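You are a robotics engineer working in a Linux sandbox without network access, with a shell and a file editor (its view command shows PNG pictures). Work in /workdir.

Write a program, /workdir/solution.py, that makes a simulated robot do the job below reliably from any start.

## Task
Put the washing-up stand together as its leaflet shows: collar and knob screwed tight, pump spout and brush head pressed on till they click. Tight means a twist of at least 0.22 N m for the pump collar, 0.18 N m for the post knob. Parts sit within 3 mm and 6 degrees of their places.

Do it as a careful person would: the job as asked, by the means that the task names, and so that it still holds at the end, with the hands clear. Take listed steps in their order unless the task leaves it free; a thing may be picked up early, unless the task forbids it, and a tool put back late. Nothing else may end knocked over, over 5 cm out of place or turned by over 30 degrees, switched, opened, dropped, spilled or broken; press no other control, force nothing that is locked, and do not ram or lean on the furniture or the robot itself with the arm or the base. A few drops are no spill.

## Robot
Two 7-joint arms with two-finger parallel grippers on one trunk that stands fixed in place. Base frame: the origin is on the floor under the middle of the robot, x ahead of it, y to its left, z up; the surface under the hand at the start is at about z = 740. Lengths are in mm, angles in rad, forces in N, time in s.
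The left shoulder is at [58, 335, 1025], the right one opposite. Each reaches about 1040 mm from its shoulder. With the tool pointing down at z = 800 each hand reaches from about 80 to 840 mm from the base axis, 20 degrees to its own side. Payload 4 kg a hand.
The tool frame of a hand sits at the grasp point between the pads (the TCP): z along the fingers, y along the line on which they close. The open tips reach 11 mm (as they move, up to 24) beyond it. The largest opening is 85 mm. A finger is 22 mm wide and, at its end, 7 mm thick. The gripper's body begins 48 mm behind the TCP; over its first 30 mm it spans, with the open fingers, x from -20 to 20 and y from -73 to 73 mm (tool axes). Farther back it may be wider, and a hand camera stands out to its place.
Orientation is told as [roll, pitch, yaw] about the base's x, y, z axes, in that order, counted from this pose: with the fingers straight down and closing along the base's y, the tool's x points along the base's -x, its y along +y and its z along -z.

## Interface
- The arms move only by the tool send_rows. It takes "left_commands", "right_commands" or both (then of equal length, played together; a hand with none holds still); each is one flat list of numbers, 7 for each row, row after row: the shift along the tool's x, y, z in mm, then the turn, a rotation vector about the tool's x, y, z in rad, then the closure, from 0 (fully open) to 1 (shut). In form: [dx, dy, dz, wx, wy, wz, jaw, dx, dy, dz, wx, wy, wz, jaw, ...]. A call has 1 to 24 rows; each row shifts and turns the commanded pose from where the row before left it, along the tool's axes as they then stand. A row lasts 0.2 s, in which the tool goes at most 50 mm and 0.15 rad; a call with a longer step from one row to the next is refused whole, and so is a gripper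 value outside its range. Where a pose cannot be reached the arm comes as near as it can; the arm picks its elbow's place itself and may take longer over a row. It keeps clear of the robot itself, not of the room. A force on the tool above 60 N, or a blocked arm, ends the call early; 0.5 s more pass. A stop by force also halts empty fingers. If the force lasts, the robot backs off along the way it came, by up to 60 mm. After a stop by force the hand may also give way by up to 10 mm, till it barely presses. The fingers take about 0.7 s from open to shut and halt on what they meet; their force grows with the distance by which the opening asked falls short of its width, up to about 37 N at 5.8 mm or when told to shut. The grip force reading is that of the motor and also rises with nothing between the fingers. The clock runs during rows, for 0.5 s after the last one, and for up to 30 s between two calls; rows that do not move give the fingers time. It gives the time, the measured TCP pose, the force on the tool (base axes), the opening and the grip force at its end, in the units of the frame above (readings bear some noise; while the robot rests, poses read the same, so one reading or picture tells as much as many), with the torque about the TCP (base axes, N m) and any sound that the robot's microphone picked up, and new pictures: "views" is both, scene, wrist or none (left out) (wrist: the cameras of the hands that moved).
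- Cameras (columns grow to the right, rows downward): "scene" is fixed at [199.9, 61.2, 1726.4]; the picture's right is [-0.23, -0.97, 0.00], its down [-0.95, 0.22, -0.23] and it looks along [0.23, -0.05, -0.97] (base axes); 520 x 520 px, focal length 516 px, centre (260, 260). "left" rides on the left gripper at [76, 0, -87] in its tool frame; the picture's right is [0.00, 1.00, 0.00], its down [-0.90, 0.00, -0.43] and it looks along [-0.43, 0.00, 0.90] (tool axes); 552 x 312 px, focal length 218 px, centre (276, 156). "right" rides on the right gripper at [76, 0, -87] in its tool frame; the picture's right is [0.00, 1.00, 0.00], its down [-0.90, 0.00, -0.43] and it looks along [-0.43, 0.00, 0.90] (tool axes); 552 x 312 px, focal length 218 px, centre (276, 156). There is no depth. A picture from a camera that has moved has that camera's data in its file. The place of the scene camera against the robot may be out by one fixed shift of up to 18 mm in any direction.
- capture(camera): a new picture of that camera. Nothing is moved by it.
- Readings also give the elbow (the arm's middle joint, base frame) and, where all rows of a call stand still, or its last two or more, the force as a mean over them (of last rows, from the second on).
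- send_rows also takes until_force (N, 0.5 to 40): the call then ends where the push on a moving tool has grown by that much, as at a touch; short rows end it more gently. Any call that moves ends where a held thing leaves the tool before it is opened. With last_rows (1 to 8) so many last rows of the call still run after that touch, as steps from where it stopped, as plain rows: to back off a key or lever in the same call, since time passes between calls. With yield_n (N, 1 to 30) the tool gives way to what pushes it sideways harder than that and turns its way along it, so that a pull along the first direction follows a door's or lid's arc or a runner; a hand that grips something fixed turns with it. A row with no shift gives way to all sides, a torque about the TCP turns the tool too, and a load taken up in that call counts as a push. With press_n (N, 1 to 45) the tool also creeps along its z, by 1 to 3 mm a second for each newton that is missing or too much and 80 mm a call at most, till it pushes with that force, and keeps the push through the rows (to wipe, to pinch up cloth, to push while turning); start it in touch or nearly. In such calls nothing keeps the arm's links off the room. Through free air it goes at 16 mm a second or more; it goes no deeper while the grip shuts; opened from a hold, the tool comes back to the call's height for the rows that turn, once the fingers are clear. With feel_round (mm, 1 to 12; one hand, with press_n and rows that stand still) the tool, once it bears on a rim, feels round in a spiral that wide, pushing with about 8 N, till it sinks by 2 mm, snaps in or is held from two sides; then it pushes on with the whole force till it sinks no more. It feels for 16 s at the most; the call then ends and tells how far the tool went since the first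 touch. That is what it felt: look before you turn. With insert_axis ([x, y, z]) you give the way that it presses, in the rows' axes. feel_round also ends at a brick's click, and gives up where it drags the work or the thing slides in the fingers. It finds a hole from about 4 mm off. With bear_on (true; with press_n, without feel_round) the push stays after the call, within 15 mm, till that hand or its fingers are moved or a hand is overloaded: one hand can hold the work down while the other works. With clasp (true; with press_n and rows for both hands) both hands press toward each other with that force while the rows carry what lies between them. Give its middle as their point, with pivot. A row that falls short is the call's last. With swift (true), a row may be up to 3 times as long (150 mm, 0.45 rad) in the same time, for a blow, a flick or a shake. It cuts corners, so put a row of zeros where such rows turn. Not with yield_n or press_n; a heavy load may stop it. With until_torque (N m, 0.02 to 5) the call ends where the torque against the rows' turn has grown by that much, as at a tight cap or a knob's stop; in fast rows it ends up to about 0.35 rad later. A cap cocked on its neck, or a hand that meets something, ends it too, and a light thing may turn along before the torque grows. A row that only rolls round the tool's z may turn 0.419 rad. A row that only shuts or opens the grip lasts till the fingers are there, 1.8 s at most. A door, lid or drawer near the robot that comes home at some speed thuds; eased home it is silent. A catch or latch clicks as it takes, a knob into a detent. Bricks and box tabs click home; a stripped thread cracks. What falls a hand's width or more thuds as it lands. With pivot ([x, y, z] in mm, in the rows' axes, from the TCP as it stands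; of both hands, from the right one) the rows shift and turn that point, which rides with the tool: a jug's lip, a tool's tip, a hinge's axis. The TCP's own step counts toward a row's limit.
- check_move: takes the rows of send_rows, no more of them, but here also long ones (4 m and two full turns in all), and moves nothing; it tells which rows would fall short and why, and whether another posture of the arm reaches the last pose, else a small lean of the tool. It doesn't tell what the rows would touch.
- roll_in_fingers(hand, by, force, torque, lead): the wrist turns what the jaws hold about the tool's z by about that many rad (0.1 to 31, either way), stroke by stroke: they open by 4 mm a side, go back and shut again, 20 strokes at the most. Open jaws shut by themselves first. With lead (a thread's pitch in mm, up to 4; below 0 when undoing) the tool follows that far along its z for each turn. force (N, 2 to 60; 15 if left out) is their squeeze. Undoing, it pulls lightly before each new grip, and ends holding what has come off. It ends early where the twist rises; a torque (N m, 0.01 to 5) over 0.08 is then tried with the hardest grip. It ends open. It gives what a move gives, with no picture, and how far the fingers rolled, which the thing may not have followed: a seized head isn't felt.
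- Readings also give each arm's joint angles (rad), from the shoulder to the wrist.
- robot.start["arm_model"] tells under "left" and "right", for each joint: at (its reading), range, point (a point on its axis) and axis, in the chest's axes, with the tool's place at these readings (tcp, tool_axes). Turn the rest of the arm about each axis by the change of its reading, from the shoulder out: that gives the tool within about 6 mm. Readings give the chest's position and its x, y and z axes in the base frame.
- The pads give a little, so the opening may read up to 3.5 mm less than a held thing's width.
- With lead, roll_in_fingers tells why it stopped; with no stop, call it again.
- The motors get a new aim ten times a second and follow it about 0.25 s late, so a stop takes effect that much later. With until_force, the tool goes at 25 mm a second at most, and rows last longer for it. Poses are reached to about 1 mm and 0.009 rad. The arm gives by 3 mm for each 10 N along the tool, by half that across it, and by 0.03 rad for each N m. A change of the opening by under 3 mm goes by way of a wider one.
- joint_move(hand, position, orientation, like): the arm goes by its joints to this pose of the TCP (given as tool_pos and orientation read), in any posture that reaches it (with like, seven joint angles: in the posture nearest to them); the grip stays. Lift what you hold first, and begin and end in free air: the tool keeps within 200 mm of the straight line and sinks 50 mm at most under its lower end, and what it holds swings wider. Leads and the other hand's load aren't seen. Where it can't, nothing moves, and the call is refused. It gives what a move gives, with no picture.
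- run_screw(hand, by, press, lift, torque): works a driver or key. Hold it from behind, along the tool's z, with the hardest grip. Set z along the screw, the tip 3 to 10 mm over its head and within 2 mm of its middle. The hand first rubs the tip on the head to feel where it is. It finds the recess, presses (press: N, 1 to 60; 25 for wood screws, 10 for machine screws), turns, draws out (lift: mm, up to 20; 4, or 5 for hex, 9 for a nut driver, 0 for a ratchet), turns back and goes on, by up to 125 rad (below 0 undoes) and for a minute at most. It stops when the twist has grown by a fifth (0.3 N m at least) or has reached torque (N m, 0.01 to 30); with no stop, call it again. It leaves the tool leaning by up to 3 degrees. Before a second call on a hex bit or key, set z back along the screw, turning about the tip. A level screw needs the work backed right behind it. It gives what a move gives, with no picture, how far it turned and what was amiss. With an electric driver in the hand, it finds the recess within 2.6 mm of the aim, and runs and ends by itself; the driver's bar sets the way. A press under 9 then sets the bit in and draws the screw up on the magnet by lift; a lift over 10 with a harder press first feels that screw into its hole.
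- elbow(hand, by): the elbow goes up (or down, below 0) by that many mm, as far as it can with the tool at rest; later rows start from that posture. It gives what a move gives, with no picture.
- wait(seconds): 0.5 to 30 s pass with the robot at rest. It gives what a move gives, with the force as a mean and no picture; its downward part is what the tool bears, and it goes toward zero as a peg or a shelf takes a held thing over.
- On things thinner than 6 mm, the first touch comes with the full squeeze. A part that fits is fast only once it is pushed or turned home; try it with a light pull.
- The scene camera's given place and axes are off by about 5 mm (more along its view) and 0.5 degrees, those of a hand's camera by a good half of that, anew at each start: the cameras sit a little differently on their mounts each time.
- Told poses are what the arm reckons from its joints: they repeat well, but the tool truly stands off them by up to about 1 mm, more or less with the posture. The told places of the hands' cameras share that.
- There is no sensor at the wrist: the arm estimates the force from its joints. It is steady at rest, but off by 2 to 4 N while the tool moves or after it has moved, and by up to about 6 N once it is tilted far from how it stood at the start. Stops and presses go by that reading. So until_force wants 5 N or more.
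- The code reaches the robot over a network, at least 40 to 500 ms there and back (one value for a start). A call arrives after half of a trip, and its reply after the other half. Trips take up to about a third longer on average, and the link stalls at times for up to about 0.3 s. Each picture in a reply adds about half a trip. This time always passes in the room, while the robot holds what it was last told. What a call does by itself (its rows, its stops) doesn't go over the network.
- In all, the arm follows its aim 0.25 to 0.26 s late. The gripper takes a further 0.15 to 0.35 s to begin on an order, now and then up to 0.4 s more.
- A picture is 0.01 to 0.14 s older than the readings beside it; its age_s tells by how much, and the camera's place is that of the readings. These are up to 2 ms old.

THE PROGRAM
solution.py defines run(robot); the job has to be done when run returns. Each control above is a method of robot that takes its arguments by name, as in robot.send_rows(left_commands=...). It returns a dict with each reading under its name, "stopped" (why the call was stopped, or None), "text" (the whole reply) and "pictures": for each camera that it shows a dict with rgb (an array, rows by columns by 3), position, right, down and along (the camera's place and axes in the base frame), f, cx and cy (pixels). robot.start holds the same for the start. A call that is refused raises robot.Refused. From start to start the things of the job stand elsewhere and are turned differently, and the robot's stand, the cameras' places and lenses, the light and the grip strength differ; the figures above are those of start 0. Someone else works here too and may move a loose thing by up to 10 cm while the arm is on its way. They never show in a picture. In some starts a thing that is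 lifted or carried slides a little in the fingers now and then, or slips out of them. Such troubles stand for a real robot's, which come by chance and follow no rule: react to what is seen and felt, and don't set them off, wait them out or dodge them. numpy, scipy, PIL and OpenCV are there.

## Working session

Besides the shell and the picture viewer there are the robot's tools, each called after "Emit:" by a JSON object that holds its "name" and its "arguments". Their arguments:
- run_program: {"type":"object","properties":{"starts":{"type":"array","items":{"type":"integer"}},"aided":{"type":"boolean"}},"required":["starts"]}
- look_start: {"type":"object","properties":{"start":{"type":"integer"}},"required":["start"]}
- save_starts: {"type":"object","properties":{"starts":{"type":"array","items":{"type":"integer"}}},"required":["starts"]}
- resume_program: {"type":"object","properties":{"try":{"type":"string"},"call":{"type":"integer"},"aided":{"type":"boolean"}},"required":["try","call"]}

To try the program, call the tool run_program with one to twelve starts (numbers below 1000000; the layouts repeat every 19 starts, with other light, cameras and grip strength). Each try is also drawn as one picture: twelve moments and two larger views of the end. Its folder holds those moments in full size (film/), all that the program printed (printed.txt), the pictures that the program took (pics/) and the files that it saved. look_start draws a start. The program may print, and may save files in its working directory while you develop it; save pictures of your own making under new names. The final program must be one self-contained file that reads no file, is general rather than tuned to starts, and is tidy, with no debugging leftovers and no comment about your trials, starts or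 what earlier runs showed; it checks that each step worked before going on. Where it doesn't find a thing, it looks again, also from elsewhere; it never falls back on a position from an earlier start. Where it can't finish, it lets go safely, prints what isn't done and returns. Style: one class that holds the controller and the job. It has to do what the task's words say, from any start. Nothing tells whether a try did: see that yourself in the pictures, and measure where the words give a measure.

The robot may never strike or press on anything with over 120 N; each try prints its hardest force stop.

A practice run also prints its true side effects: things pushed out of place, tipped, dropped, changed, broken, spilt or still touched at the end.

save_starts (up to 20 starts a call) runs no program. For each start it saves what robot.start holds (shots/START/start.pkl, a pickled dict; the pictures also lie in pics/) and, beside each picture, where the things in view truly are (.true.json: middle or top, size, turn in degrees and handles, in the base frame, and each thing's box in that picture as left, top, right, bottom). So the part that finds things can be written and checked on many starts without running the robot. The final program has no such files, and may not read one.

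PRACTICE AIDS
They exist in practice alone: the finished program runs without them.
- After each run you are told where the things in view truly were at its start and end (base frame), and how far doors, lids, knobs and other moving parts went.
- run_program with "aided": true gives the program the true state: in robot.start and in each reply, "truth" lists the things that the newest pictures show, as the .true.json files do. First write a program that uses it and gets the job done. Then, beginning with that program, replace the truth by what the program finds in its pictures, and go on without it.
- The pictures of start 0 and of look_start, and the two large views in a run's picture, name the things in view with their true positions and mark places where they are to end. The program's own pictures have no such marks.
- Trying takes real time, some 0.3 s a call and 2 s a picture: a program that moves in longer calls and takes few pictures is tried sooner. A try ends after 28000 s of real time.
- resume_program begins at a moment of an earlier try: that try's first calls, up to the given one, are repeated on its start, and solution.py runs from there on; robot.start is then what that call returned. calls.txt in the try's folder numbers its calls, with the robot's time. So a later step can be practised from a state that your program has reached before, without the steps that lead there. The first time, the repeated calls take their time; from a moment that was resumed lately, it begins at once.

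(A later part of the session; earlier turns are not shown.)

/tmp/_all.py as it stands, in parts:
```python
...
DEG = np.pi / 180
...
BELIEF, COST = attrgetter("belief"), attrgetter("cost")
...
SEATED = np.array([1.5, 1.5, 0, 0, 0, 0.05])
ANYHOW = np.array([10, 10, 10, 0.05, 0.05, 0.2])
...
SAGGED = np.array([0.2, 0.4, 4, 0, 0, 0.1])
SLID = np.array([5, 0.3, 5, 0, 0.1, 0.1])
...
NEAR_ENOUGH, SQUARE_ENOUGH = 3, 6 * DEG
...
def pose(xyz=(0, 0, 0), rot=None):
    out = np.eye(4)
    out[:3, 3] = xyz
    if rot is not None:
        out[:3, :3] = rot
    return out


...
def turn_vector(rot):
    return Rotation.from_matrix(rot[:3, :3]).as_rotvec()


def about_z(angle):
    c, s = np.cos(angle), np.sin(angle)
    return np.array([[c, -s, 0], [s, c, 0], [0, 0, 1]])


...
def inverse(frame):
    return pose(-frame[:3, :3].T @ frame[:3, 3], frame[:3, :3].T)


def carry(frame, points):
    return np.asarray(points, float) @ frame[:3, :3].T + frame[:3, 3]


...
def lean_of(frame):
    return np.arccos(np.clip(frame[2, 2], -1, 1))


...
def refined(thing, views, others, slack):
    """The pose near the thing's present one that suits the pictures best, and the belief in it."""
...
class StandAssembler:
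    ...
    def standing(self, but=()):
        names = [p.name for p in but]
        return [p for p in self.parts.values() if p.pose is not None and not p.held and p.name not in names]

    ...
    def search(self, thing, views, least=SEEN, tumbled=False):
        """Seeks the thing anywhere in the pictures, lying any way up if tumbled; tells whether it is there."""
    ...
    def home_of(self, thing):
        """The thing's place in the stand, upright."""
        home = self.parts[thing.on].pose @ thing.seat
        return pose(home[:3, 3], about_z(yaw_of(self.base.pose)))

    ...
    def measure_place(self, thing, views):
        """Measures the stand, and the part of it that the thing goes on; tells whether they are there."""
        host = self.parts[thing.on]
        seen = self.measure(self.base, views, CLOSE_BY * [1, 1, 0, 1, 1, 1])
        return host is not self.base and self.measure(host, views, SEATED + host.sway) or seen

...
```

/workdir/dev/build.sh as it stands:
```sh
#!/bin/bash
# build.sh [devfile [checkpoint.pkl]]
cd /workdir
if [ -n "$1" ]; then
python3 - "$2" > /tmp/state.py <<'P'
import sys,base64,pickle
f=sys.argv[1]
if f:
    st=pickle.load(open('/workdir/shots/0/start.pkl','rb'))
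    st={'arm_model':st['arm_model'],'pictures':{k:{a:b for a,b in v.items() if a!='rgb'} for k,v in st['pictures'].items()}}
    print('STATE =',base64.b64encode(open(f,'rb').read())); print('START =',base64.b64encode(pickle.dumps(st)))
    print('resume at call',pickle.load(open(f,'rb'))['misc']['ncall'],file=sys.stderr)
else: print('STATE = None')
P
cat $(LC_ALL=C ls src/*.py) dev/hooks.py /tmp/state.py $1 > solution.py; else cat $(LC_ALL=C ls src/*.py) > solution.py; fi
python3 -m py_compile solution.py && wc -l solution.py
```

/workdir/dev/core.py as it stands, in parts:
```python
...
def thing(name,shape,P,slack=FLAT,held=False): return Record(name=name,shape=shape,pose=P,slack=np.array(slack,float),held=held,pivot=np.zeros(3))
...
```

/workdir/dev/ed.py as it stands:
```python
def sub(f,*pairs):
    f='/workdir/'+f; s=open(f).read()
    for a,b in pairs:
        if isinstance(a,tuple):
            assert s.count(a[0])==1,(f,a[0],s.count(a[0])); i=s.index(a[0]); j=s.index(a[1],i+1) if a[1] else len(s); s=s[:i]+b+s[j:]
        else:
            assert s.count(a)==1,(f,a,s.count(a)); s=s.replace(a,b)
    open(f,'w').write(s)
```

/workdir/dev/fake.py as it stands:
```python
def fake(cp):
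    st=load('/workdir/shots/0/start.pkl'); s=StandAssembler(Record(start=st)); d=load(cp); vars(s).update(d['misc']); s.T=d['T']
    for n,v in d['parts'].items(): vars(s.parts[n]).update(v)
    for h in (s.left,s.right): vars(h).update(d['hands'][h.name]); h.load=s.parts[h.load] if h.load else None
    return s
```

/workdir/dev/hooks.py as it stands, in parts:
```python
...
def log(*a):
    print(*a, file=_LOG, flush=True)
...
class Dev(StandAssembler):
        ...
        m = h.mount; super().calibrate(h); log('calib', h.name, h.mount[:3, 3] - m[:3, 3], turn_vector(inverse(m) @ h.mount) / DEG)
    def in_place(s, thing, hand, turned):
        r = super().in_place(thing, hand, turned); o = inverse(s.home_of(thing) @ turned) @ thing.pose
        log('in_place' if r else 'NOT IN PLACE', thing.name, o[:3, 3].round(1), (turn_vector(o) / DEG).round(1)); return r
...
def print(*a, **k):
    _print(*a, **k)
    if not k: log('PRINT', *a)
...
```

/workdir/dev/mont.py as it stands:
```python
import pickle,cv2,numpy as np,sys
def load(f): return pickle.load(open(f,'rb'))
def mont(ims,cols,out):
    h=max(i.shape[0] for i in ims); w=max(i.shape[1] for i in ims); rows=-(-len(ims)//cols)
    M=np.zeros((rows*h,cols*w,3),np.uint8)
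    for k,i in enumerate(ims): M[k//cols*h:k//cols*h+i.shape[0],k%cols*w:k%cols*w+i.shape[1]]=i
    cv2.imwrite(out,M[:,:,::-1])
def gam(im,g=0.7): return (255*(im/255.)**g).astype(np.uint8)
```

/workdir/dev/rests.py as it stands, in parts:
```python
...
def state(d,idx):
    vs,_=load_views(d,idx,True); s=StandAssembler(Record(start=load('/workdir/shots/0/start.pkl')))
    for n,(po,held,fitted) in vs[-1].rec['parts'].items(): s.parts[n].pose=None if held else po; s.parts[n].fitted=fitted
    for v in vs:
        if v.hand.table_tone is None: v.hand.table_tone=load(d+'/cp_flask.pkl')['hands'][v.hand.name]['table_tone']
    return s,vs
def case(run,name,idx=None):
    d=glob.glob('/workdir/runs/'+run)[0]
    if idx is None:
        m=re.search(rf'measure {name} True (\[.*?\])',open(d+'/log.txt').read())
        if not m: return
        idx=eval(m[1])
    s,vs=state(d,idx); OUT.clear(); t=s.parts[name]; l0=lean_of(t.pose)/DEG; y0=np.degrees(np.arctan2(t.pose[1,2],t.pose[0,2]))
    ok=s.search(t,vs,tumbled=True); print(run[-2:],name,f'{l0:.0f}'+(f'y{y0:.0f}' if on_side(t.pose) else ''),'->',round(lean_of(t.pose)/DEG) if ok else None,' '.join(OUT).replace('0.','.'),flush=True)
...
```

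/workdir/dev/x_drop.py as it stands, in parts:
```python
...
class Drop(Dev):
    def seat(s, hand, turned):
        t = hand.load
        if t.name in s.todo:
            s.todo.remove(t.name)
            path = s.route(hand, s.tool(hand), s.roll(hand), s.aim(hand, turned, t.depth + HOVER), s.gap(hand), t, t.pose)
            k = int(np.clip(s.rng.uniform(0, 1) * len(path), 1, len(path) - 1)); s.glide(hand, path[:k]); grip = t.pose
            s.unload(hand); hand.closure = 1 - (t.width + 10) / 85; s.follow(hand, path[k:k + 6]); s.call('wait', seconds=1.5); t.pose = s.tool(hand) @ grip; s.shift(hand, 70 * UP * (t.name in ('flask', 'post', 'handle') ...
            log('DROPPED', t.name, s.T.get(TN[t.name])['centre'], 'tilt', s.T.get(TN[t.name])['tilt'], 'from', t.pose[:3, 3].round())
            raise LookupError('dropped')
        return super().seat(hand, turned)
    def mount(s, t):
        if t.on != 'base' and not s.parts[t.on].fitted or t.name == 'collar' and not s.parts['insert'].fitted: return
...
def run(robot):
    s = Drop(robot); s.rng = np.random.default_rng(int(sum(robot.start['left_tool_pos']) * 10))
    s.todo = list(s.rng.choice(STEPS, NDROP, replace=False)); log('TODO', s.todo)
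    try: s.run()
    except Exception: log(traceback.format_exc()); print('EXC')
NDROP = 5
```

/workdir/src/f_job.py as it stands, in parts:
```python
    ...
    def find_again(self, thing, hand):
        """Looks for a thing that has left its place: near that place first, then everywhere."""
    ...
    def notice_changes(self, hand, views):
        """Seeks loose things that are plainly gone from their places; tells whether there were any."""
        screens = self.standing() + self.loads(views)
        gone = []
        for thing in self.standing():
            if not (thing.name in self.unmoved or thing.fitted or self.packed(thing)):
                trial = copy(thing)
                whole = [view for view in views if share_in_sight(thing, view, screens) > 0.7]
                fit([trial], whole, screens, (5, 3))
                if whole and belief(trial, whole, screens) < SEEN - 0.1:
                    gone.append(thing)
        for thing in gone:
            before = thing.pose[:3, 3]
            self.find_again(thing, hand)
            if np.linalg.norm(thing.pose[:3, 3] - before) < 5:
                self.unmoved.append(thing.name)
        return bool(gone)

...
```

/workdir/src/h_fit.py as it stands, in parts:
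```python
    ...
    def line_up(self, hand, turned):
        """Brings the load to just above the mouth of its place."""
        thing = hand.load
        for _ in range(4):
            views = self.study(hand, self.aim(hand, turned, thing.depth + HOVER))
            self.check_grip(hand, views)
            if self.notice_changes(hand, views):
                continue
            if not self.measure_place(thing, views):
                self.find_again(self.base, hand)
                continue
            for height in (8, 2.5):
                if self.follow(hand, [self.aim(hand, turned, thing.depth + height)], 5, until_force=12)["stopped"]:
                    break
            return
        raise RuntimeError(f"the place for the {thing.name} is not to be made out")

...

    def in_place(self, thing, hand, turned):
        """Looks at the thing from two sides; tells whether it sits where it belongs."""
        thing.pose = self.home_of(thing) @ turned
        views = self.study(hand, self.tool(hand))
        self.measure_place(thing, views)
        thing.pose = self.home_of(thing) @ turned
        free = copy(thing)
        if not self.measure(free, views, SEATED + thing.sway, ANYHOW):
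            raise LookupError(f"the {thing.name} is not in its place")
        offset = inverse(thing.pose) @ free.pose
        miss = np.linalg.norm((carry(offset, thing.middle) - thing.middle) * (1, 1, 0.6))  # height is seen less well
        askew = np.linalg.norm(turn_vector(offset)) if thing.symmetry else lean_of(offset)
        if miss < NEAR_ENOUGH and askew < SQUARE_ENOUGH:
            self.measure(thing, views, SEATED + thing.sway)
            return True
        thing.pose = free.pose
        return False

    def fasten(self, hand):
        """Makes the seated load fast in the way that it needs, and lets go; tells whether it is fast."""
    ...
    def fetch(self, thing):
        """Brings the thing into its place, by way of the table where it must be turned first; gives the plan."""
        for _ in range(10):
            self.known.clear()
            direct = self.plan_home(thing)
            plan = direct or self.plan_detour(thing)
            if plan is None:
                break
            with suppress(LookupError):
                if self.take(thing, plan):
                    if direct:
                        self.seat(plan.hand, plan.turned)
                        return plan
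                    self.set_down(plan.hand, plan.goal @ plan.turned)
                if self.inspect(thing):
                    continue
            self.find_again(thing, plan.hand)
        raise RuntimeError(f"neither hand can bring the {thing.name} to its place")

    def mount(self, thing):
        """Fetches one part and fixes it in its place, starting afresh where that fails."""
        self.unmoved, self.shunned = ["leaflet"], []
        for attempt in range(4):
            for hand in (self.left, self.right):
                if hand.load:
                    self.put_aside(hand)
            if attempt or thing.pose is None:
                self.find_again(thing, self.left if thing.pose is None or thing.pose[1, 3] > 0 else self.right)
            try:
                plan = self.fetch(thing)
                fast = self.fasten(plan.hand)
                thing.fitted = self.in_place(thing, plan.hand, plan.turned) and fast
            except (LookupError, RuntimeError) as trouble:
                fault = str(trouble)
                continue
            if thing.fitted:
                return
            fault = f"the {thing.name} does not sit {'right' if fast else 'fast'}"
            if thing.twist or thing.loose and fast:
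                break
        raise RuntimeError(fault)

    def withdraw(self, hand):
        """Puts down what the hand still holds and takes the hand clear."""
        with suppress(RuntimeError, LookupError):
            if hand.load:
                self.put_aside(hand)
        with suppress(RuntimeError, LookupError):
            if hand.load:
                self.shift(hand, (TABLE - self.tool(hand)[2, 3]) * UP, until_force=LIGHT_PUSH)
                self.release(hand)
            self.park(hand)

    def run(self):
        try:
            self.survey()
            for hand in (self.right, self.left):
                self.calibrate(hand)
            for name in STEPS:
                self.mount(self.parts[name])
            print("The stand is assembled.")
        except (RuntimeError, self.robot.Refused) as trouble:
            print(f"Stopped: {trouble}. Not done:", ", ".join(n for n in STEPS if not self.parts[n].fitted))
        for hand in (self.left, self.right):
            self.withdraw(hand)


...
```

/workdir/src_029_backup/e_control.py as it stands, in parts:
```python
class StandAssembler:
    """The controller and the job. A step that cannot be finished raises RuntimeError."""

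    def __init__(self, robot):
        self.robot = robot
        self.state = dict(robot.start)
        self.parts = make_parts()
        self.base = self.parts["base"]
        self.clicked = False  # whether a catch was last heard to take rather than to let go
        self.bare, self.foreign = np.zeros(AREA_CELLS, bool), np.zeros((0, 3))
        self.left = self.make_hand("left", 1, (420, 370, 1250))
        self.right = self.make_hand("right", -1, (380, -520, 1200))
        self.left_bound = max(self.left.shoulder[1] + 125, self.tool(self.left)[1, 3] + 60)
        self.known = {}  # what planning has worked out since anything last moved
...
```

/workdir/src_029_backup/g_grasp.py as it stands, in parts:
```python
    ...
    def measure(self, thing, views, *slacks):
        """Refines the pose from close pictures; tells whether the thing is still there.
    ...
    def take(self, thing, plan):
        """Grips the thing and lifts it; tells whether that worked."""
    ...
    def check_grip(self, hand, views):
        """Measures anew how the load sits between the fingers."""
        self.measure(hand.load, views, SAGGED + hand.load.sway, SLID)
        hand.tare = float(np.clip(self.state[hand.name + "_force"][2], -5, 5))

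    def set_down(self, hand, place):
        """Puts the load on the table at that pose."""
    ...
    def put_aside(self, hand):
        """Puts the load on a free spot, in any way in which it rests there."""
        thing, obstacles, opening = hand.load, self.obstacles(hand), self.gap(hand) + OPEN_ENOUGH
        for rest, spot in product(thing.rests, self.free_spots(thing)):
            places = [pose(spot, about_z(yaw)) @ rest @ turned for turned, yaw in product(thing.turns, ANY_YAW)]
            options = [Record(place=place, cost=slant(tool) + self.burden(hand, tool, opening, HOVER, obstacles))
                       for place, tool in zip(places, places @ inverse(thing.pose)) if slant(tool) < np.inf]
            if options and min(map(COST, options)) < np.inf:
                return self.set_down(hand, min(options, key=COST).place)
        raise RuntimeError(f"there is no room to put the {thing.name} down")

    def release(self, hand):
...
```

View /workdir/pics/m.png

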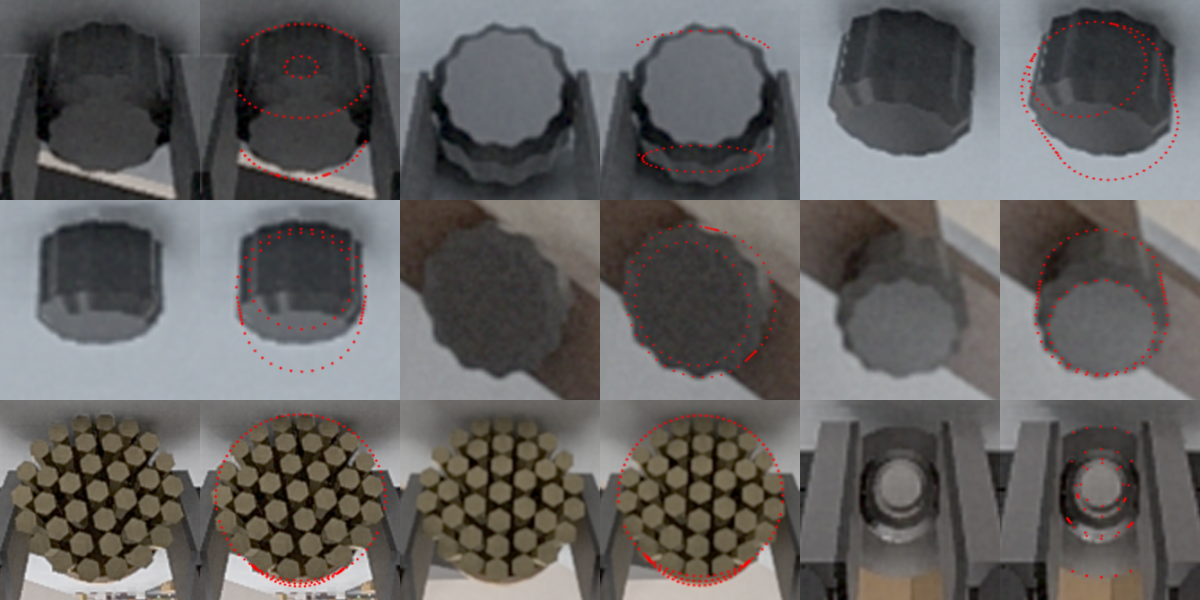

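```bash
cd /workdir && cat > dev/inpl.py <<'E'
# replay in_place on logged views: print miss / askew
exec(open('/workdir/dev/rests.py').read().split("def case(")[0])
names=sys.argv[1].split(',')
for run in sys.argv[2:]:
  for d in sorted(glob.glob(f'/workdir/runs/{run}*')):
    L=[l for l in open(d+'/log.txt') if l.startswith(('measure','in_place'))]; out=[]
    for i,l in enumerate(L):
        n=l.split()[1]
        if l.startswith('in_place') and n in names:
            s,vs=state(d,eval(re.search(r'\[[\d, ]+\]',L[i-2])[0])); t=s.parts[n]; turned=pose(rot=(inverse(s.home_of(t))@t.pose)[:3,:3])
            s.measure_place(t,vs); t.pose=s.home_of(t)@turned; o=s.standing([t]); k=[1,1,1,1,1,bool(t.symmetry)]
            a=refined(t,vs,o,(SEATED+t.sway)*k); q=copy(t); q.pose=a.pose; b=refined(q,vs,o,ANYHOW*k); txt=n
            for f in (a,b):
                off=inverse(t.pose)@f.pose
                txt+=f' {f.belief:.2f}/{np.linalg.norm((carry(off,t.middle)-t.middle)*(1,1,.6)):.1f}/{(np.linalg.norm(turn_vector(off)) if t.symmetry else lean_of(off))/DEG:.1f}'
            out.append(txt)
    print(d[-3:],*out,flush=True)
E
export OMP_NUM_THREADS=1; (python3 dev/inpl.py insert,spout,knob 028 > /tmp/a.txt & python3 dev/inpl.py insert,spout,knob 029 > /tmp/b.txt; wait); cat /tmp/a.txt /tmp/b.txt
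```

```text
100 insert 0.67/0.8/0.1 0.74/1.4/0.3
104 insert 0.66/0.7/0.5 0.76/1.4/2.5 spout 0.68/0.1/0.1 0.69/0.4/1.3 knob 0.74/0.3/0.0 0.74/0.4/0.5
109 insert 0.75/0.2/0.2 0.77/0.8/0.1 spout 0.70/0.8/3.2 0.76/0.9/4.1 knob 0.50/0.4/0.0 0.53/0.8/0.9
112 insert 0.68/0.7/0.4 0.74/1.5/2.9 spout 0.70/0.6/0.3 0.72/1.2/1.1 knob 0.78/0.4/0.0 0.78/0.4/0.5
113 insert 0.70/0.5/0.2 0.72/1.0/2.2 spout 0.62/0.5/0.8 0.66/1.1/1.2 knob 0.62/0.2/0.0 0.64/0.5/0.8
114 insert 0.64/0.7/0.5 0.67/1.0/2.7 spout 0.81/0.3/0.3 0.81/0.3/0.8 knob 0.78/0.5/0.0 0.80/0.5/0.8
115
116 insert 0.72/0.7/0.1 0.77/1.3/2.2 spout 0.74/0.2/0.3 0.75/0.4/1.5 knob 0.62/0.2/0.0 0.63/0.2/0.4
117 insert 0.78/0.5/0.2 0.82/1.6/2.6 spout 0.69/1.5/0.3 0.71/1.4/1.2 knob 0.61/0.5/0.0 0.61/0.5/1.0
118 insert 0.69/0.6/0.2 0.81/1.2/2.7 spout 0.70/0.5/0.3 0.75/1.0/1.0 knob 0.71/0.3/0.0 0.72/0.6/0.1
119 insert 0.81/0.3/0.2 0.82/1.1/0.0 spout 0.72/1.3/0.6 0.74/1.1/1.4 knob 0.72/0.2/0.0 0.72/0.3/1.0
123 insert 0.70/0.5/0.0 0.76/1.3/1.5 spout 0.70/1.0/0.9 0.74/0.8/1.7 knob 0.80/0.1/0.0 0.80/0.2/0.5
200 insert 0.69/0.8/0.2 0.68/1.1/0.4 spout 0.68/0.7/0.5 0.69/0.6/1.3 knob 0.55/0.1/0.0 0.56/0.6/0.2
201 insert 0.84/0.4/0.4 0.86/0.8/1.9 spout 0.80/0.8/0.1 0.84/1.0/1.1
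202 insert 0.69/0.3/0.1 0.72/1.0/1.0 spout 0.65/0.6/0.1 0.66/0.9/1.4
203 insert 0.77/0.5/0.2 0.82/1.5/3.0 spout 0.74/1.0/0.2 0.77/1.0/1.1 knob 0.64/0.4/0.0 0.64/0.4/0.6
204 insert 0.78/0.9/0.4 0.80/0.8/2.0 spout 0.65/0.9/0.1 0.72/1.2/1.6 knob 0.53/0.2/0.0 0.52/0.6/0.4
205 insert 0.77/0.7/0.1 0.81/1.3/0.1 spout 0.60/0.9/0.1 0.64/1.1/0.7
206 insert 0.66/0.8/0.1 0.69/1.1/0.4 spout 0.63/0.8/0.2 0.65/0.9/0.6 knob 0.65/0.5/0.0 0.66/0.7/0.3
207 knob 0.72/0.2/0.0 0.73/0.3/0.7
208 insert 0.69/0.7/0.3 0.75/1.1/1.2 spout 0.72/0.4/0.4 0.73/0.2/1.6 knob 0.70/0.4/0.0 0.72/0.5/1.0
209 knob 0.63/0.5/0.0 0.65/0.6/0.8
215 insert 0.80/1.0/0.5 0.83/1.1/0.9
216 insert 0.61/0.7/0.1 0.68/1.0/0.9 spout 0.69/1.1/0.1 0.70/1.2/1.3 knob 0.54/0.5/0.0 0.55/0.4/0.6
```

```bash
cd /workdir && python3 - <<'E'
import pickle,glob,sys
sys.path.insert(0,'dev')
from mont import load
r=load(sorted(glob.glob('runs/029_start216/v*.pkl'))[-1])
print(r['T']['post knob']); print(r['T']['pump collar'])
E
grep -h "roll_in" runs/029_start216/log.txt runs/028_start116/log.txt| grep -i "twist" | sed -E 's/ j [-0-9.,]+ u [0-9.]+ el -?[0-9]+//' | cut -c1-420
```

```text
{'name': 'post knob', 'centre': [463.0, 80.0, 937.0], 'size': [27.0, 27.0, 19.0], 'yaw': -92.0, 'tilt': 0, 'foot_top_z': [928.0, 947.0]}
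{'name': 'pump collar', 'centre': [412.0, 163.0, 844.0], 'size': [39.0, 39.0, 16.0], 'yaw': 138.0, 'tilt': 0, 'foot_top_z': [836.0, 852.0]}
  #472 946s roll_in_fingers r by=2.39690763317473 force=60 lead=2.5 torque=0.29700000000000004 | 412.2 161.8 861.1 | -0.1 0.0 -88.0 F 0 0 0 Tz 0.03 g 58.1 fingers rolled: 0.489 strokes: 2 stopped: the twist at the wrist rose to the torque asked for
  #474 962s roll_in_fingers r by=0.8 force=60 lead=2.5 torque=0.35200000000000004 | 412.1 162.5 861.5 | 0.0 0.1 -83.1 F -1 -1 -1 Tz 0.0 g 58.1 fingers rolled: 0.175 strokes: 2 stopped: the twist at the wrist rose to the torque asked for
  #893 1912s roll_in_fingers l by=2.4 force=60 lead=1 torque=0.243 | 462.2 77.7 953.6 | 0.0 -0.3 162.7 F 0 0 1 Tz -0.08 g 40.9 fingers rolled: 1.728 strokes: 3 stopped: the twist at the wrist rose to the torque asked for
  #895 1929s roll_in_fingers l by=0.8 force=60 lead=1 torque=0.288 | 463.2 78.0 954.5 | -0.1 -0.1 -173.6 F -1 2 1 Tz 0.11 g 40.9 fingers rolled: 0.436 strokes: 2 stopped: the twist at the wrist rose to the torque asked for
  #311 628s roll_in_fingers l by=2.3932313231891813 force=60 lead=2.5 torque=0.29700000000000004 | 466.2 161.2 860.7 | 0.1 -0.4 -151.0 F -1 0 1 Tz 0.1 g 58.0 fingers rolled: 0.663 strokes: 2 stopped: the twist at the wrist rose to the torque asked for
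  #315 654s roll_in_fingers l by=2.3870659060027366 force=60 lead=2.5 torque=0.29700000000000004 | 467.5 161.7 861.6 | -0.1 0.0 -153.8 F 0 0 2 Tz -0.09 g 58.0 fingers rolled: 0.035 strokes: 2 stopped: the twist at the wrist rose to the torque asked for
  #718 1498s roll_in_fingers l by=2.3970415278759134 force=60 lead=1 torque=0.243 | 517.8 79.5 953.9 | -0.1 -0.3 151.8 F -2 0 1 Tz -0.07 g 40.8 fingers rolled: 1.728 strokes: 3 stopped: the twist at the wrist rose to the torque asked for
  #720 1514s roll_in_fingers l by=0.8 force=60 lead=1 torque=0.288 | 517.4 78.3 954.0 | -0.1 0.2 -154.0 F -1 -2 1 Tz -0.17 g 40.8 fingers rolled: 0.175 strokes: 2 stopped: the twist at the wrist rose to the torque asked for
```

```bash
cd /workdir && cp -r src src_031_backup && python3 - <<'E'
import sys; sys.path.insert(0,'dev')
from ed import sub
sub('src/h_fit.py',
('''    def in_place(self, thing, hand, turned):
        """Looks at the thing from two sides; tells whether it sits where it belongs."""
''','''    def in_place(self, thing, hand, turned, felt):
        """Looks at the thing from two sides; tells whether it sits where it belongs.

        A thing that was felt to go home counts as there unless the pictures show otherwise.
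        """
'''),
('''        if not self.measure(free, views, SEATED + thing.sway, ANYHOW):
''','''        if not self.measure(free, views, SEATED + thing.sway, ANYHOW) and not felt:
'''),
('''            with suppress(LookupError):
                if self.take(thing, plan):''','''            try:
                if self.take(thing, plan):'''),
('''                    continue
            self.find_again(thing, plan.hand)
''','''                    continue
            except LookupError as trouble:
                print(f"Looking again: {trouble}.")
            self.find_again(thing, plan.hand)
'''),
(('        for attempt in range(4):','    def withdraw(self'),'''        for attempt in range(4):
            for hand in (self.left, self.right):
                with suppress(LookupError):
                    self.put_aside(hand)
            if attempt or thing.pose is None:
                self.find_again(thing, self.left if thing.pose is None or thing.pose[1, 3] > 0 else self.right)
            try:
                plan = self.fetch(thing)
                fast = self.fasten(plan.hand)
                thing.fitted = self.in_place(thing, plan.hand, plan.turned, fast and thing.loose > 0) and fast
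            except (LookupError, RuntimeError) as trouble:
                print(f"Setback: {trouble}.")
                continue
            if thing.fitted:
                return
            print(f"Setback: the {thing.name} does not sit {'right' if fast else 'fast'}.")
            if thing.twist:
                break
        raise RuntimeError(f"the {thing.name} could not be fitted")

'''),
('''        with suppress(RuntimeError, LookupError):
            if hand.load:
                self.put_aside(hand)
''','''        with suppress(RuntimeError, LookupError):
            self.put_aside(hand)
'''),
('''        except (RuntimeError, self.robot.Refused) as trouble:''','''        except (RuntimeError, LookupError, ValueError, self.robot.Refused) as trouble:'''))
sub('src/g_grasp.py',
('''        """Puts the load on a free spot, in any way in which it rests there."""
''','''        """Puts the load, if there is one, on a free spot, in any way in which it rests there."""
        if hand.load is None:
            return
'''),
('''                return self.set_down(hand, min(options, key=COST).place)
''','''                self.set_down(hand, min(options, key=COST).place)
                return
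'''),
('''        self.measure(hand.load, views, SAGGED + hand.load.sway, SLID)
''','''        thing, before = hand.load, hand.load.pose
        self.measure(thing, views, SAGGED + thing.sway, SLID)
        if np.linalg.norm(carry(thing.pose - before, thing.pivot)) > NEAR_ENOUGH:
            print(f"Correcting: the {thing.name} has slid in the fingers.")
'''))
sub('src/f_job.py',
('''            before = thing.pose[:3, 3]
            self.find_again(thing, hand)
''','''            print(f"Looking again: the {thing.name} is not where it was.")
            before = thing.pose[:3, 3]
            self.find_again(thing, hand)
'''))
sub('src/e_control.py',
('''    """The controller and the job. A step that cannot be finished raises RuntimeError."""
''','''    """The controller and the job.

    A step raises LookupError where it loses its part, and RuntimeError where it cannot be finished.
    """
'''))
sub('dev/hooks.py',
('def in_place(s, thing, hand, turned):\n        r = super().in_place(thing, hand, turned)','def in_place(s, thing, hand, turned, felt):\n        r = super().in_place(thing, hand, turned, felt)'))
E
sed -n 110,200p src/d_arm.py; grep -n "in_place" dev/mock.py
```

```text
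               (arm.crossing - 60 * DEG) / (12 * DEG))


def reachable(hand, tool):
    arm = posture(hand, tool)
    return 246 < arm.reach < 726 and 0.25 < arm.bend < 2.03 and arm.wrist[0] > 120 and arm.crossing < 76 * DEG


def raised(hand, tool, height):
    """The pose lifted to that height, or as near to it as the arm reaches."""
    for lift in np.arange(height - tool[2, 3], 0, -5):
        if reachable(hand, shifted(tool, lift * UP)):
            return shifted(tool, lift * UP)
    return tool


def swing(hand, start, roll, goal, via=None, righting=1):
    """Poses from start to goal that keep the last joint, now at roll, within its range.

    With righting above 1 the tool stands more upright on the way than at its ends.
    """
    a, b = start[:3, 3], goal[:3, 3]
    bulge = np.zeros(3) if via is None else np.array([*(via - (a + b)[:2] / 2), 0])
    first, last = posture(hand, start), posture(hand, goal)
    veer, spin = last.heading - first.heading, last.roll - roll
    spin += wrap(yaw_of(goal) - yaw_of(start) - veer - spin)
    leans = [turn_vector(about_z(-yaw_of(end)) @ end[:3, :3] @ TOOL_DOWN) for end in (start, goal)]
    count = 2 + int(max((np.linalg.norm(b - a) + 2 * np.linalg.norm(bulge)) / 25,
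                        (abs(veer + spin) + np.linalg.norm(leans[1] - leans[0])) / 0.11 + 4 * (righting - 1)))
    path = []
    for share in np.arange(1, count + 1) / count:
        share -= 0.25 * np.sin(2 * np.pi * share) / (2 * np.pi)
        lean = (1 - share) ** righting * leans[0] + share ** righting * leans[1]
        rot = about_z(yaw_of(start) + share * (veer + spin)) @ turn(lean) @ TOOL_DOWN
        step = pose(a + share * (b - a) + np.sin(np.pi * share) * bulge, rot)
        off_course = posture(hand, step).heading - first.heading - share * veer
        path.append(pose(step[:3, 3], about_z(off_course) @ rot))
    return path


def linkage(hand, joints):
    """The tool's pose, the elbow's place and the Jacobian at the joint angles."""
    frame, points, axes, model = hand.chest, [], [], hand.model
    for angle, point, axis in zip(np.subtract(joints, model["at"]), model["point"], np.array(model["axis"])):
        points.append(carry(frame, point))
        axes.append(frame[:3, :3] @ axis)
        frame = frame @ nudged(np.eye(4), np.r_[0, 0, 0, angle * axis], point)
    tool = frame @ pose(model["tcp"], np.transpose(model["tool_axes"]))
    return Record(joints=np.array(joints), tool=tool, elbow=points[3],
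                  jacobian=np.hstack([np.cross(axes, tool[:3, 3] - points), axes]).T)


def rehearsed(hand, arm, goal):
    """The linkage once the tool has gone to the goal: the robot turns its joints as little as it can."""
    for left in range(2 + int(np.linalg.norm((goal - arm.tool)[:3, 3]) / 30), 0, -1):
        way = np.r_[(goal - arm.tool)[:3, 3], turn_vector(goal @ inverse(arm.tool))] / left
        arm = linkage(hand, arm.joints + np.clip(np.linalg.pinv(arm.jacobian) @ way, -0.3, 0.3))
    return arm


def self_motion(hand, arm, sense):
    """The postures that follow one another as the elbow swings one way with the tool at rest."""
    tool, way = arm.tool, sense * np.linalg.svd(arm.jacobian)[2][-1]
    for _ in range(30):
        after = rehearsed(hand, linkage(hand, arm.joints + 0.16 * way), tool)
        way, arm = unit(after.joints - arm.joints), after
        if np.any((np.abs(arm.joints) > np.max(hand.model["range"], axis=1) - 0.01) & (way * arm.joints > 0)):
            return
        yield arm


def unease(hand, arm, left_bound):
    """0 with the elbow on top; 1 where it sags or nears the bound, or a joint nears its end or dead point."""
    top, joints = posture(hand, arm.tool).elbow, arm.joints
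    faults = [np.linalg.norm(arm.elbow - top) / 260, (arm.elbow[1] - left_bound + 205) / 140,
              (0.15 - joints[1]) / 0.1, (0.45 - joints[5]) / 0.3, (joints[5] - 1.96) / 0.07,
              (abs(joints[6]) - 2.75) / 0.25, *(np.abs(joints[[0, 2, 4]]) - 1.5) / 1.3]
    return np.linalg.norm(np.maximum(faults, 0))


def rows_along(start, path, closure, step):
    """Rows for send_rows, none longer than step."""
    rows, here = [], start
    for goal in path:
        shift, spin = goal[:3, 3] - here[:3, 3], turn_vector(inverse(here) @ goal)
        count = max(1, int(np.ceil(max(np.linalg.norm(shift) / step, np.linalg.norm(spin) / 0.145))))
        for k in range(count):
            axes = here[:3, :3] @ turn(spin * k / count)
            rows.append([*(shift @ axes / count), *(spin / count), closure])
        here = goal
    return rows
```

```bash
cd /workdir && python3 - <<'E'
import sys; sys.path.insert(0,'dev')
from ed import sub
sub('dev/x_drop.py',
("        return super().seat(hand, turned)\n","        if t.name == 'spout' and s.twist:\n            s.twist = False; log('DROPPED no: twisted'); turned = turned @ pose(rot=about_z(.25))\n        return super().seat(hand, turned)\n"),
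("; log('TODO', s.todo)","; log('TODO', s.todo); s.twist = s.rng.uniform() < .4"),
("NDROP = 5","NDROP = 4"))
E
python3 dev/mock.py 20 25; dev/build.sh dev/x_drop.py
```

```text
The stand is assembled.
20 {'send_rows': 246, 'joint_move': 40, 'roll_in_fingers': 27} el 326 bound 460 u 0.9 lim 0 dev 4.3 [] 17
The stand is assembled.
25 {'send_rows': 251, 'joint_move': 30, 'roll_in_fingers': 28} el 347 bound 460 u 1.0 lim 0 dev 3.5 [] 19
1947 solution.py
```

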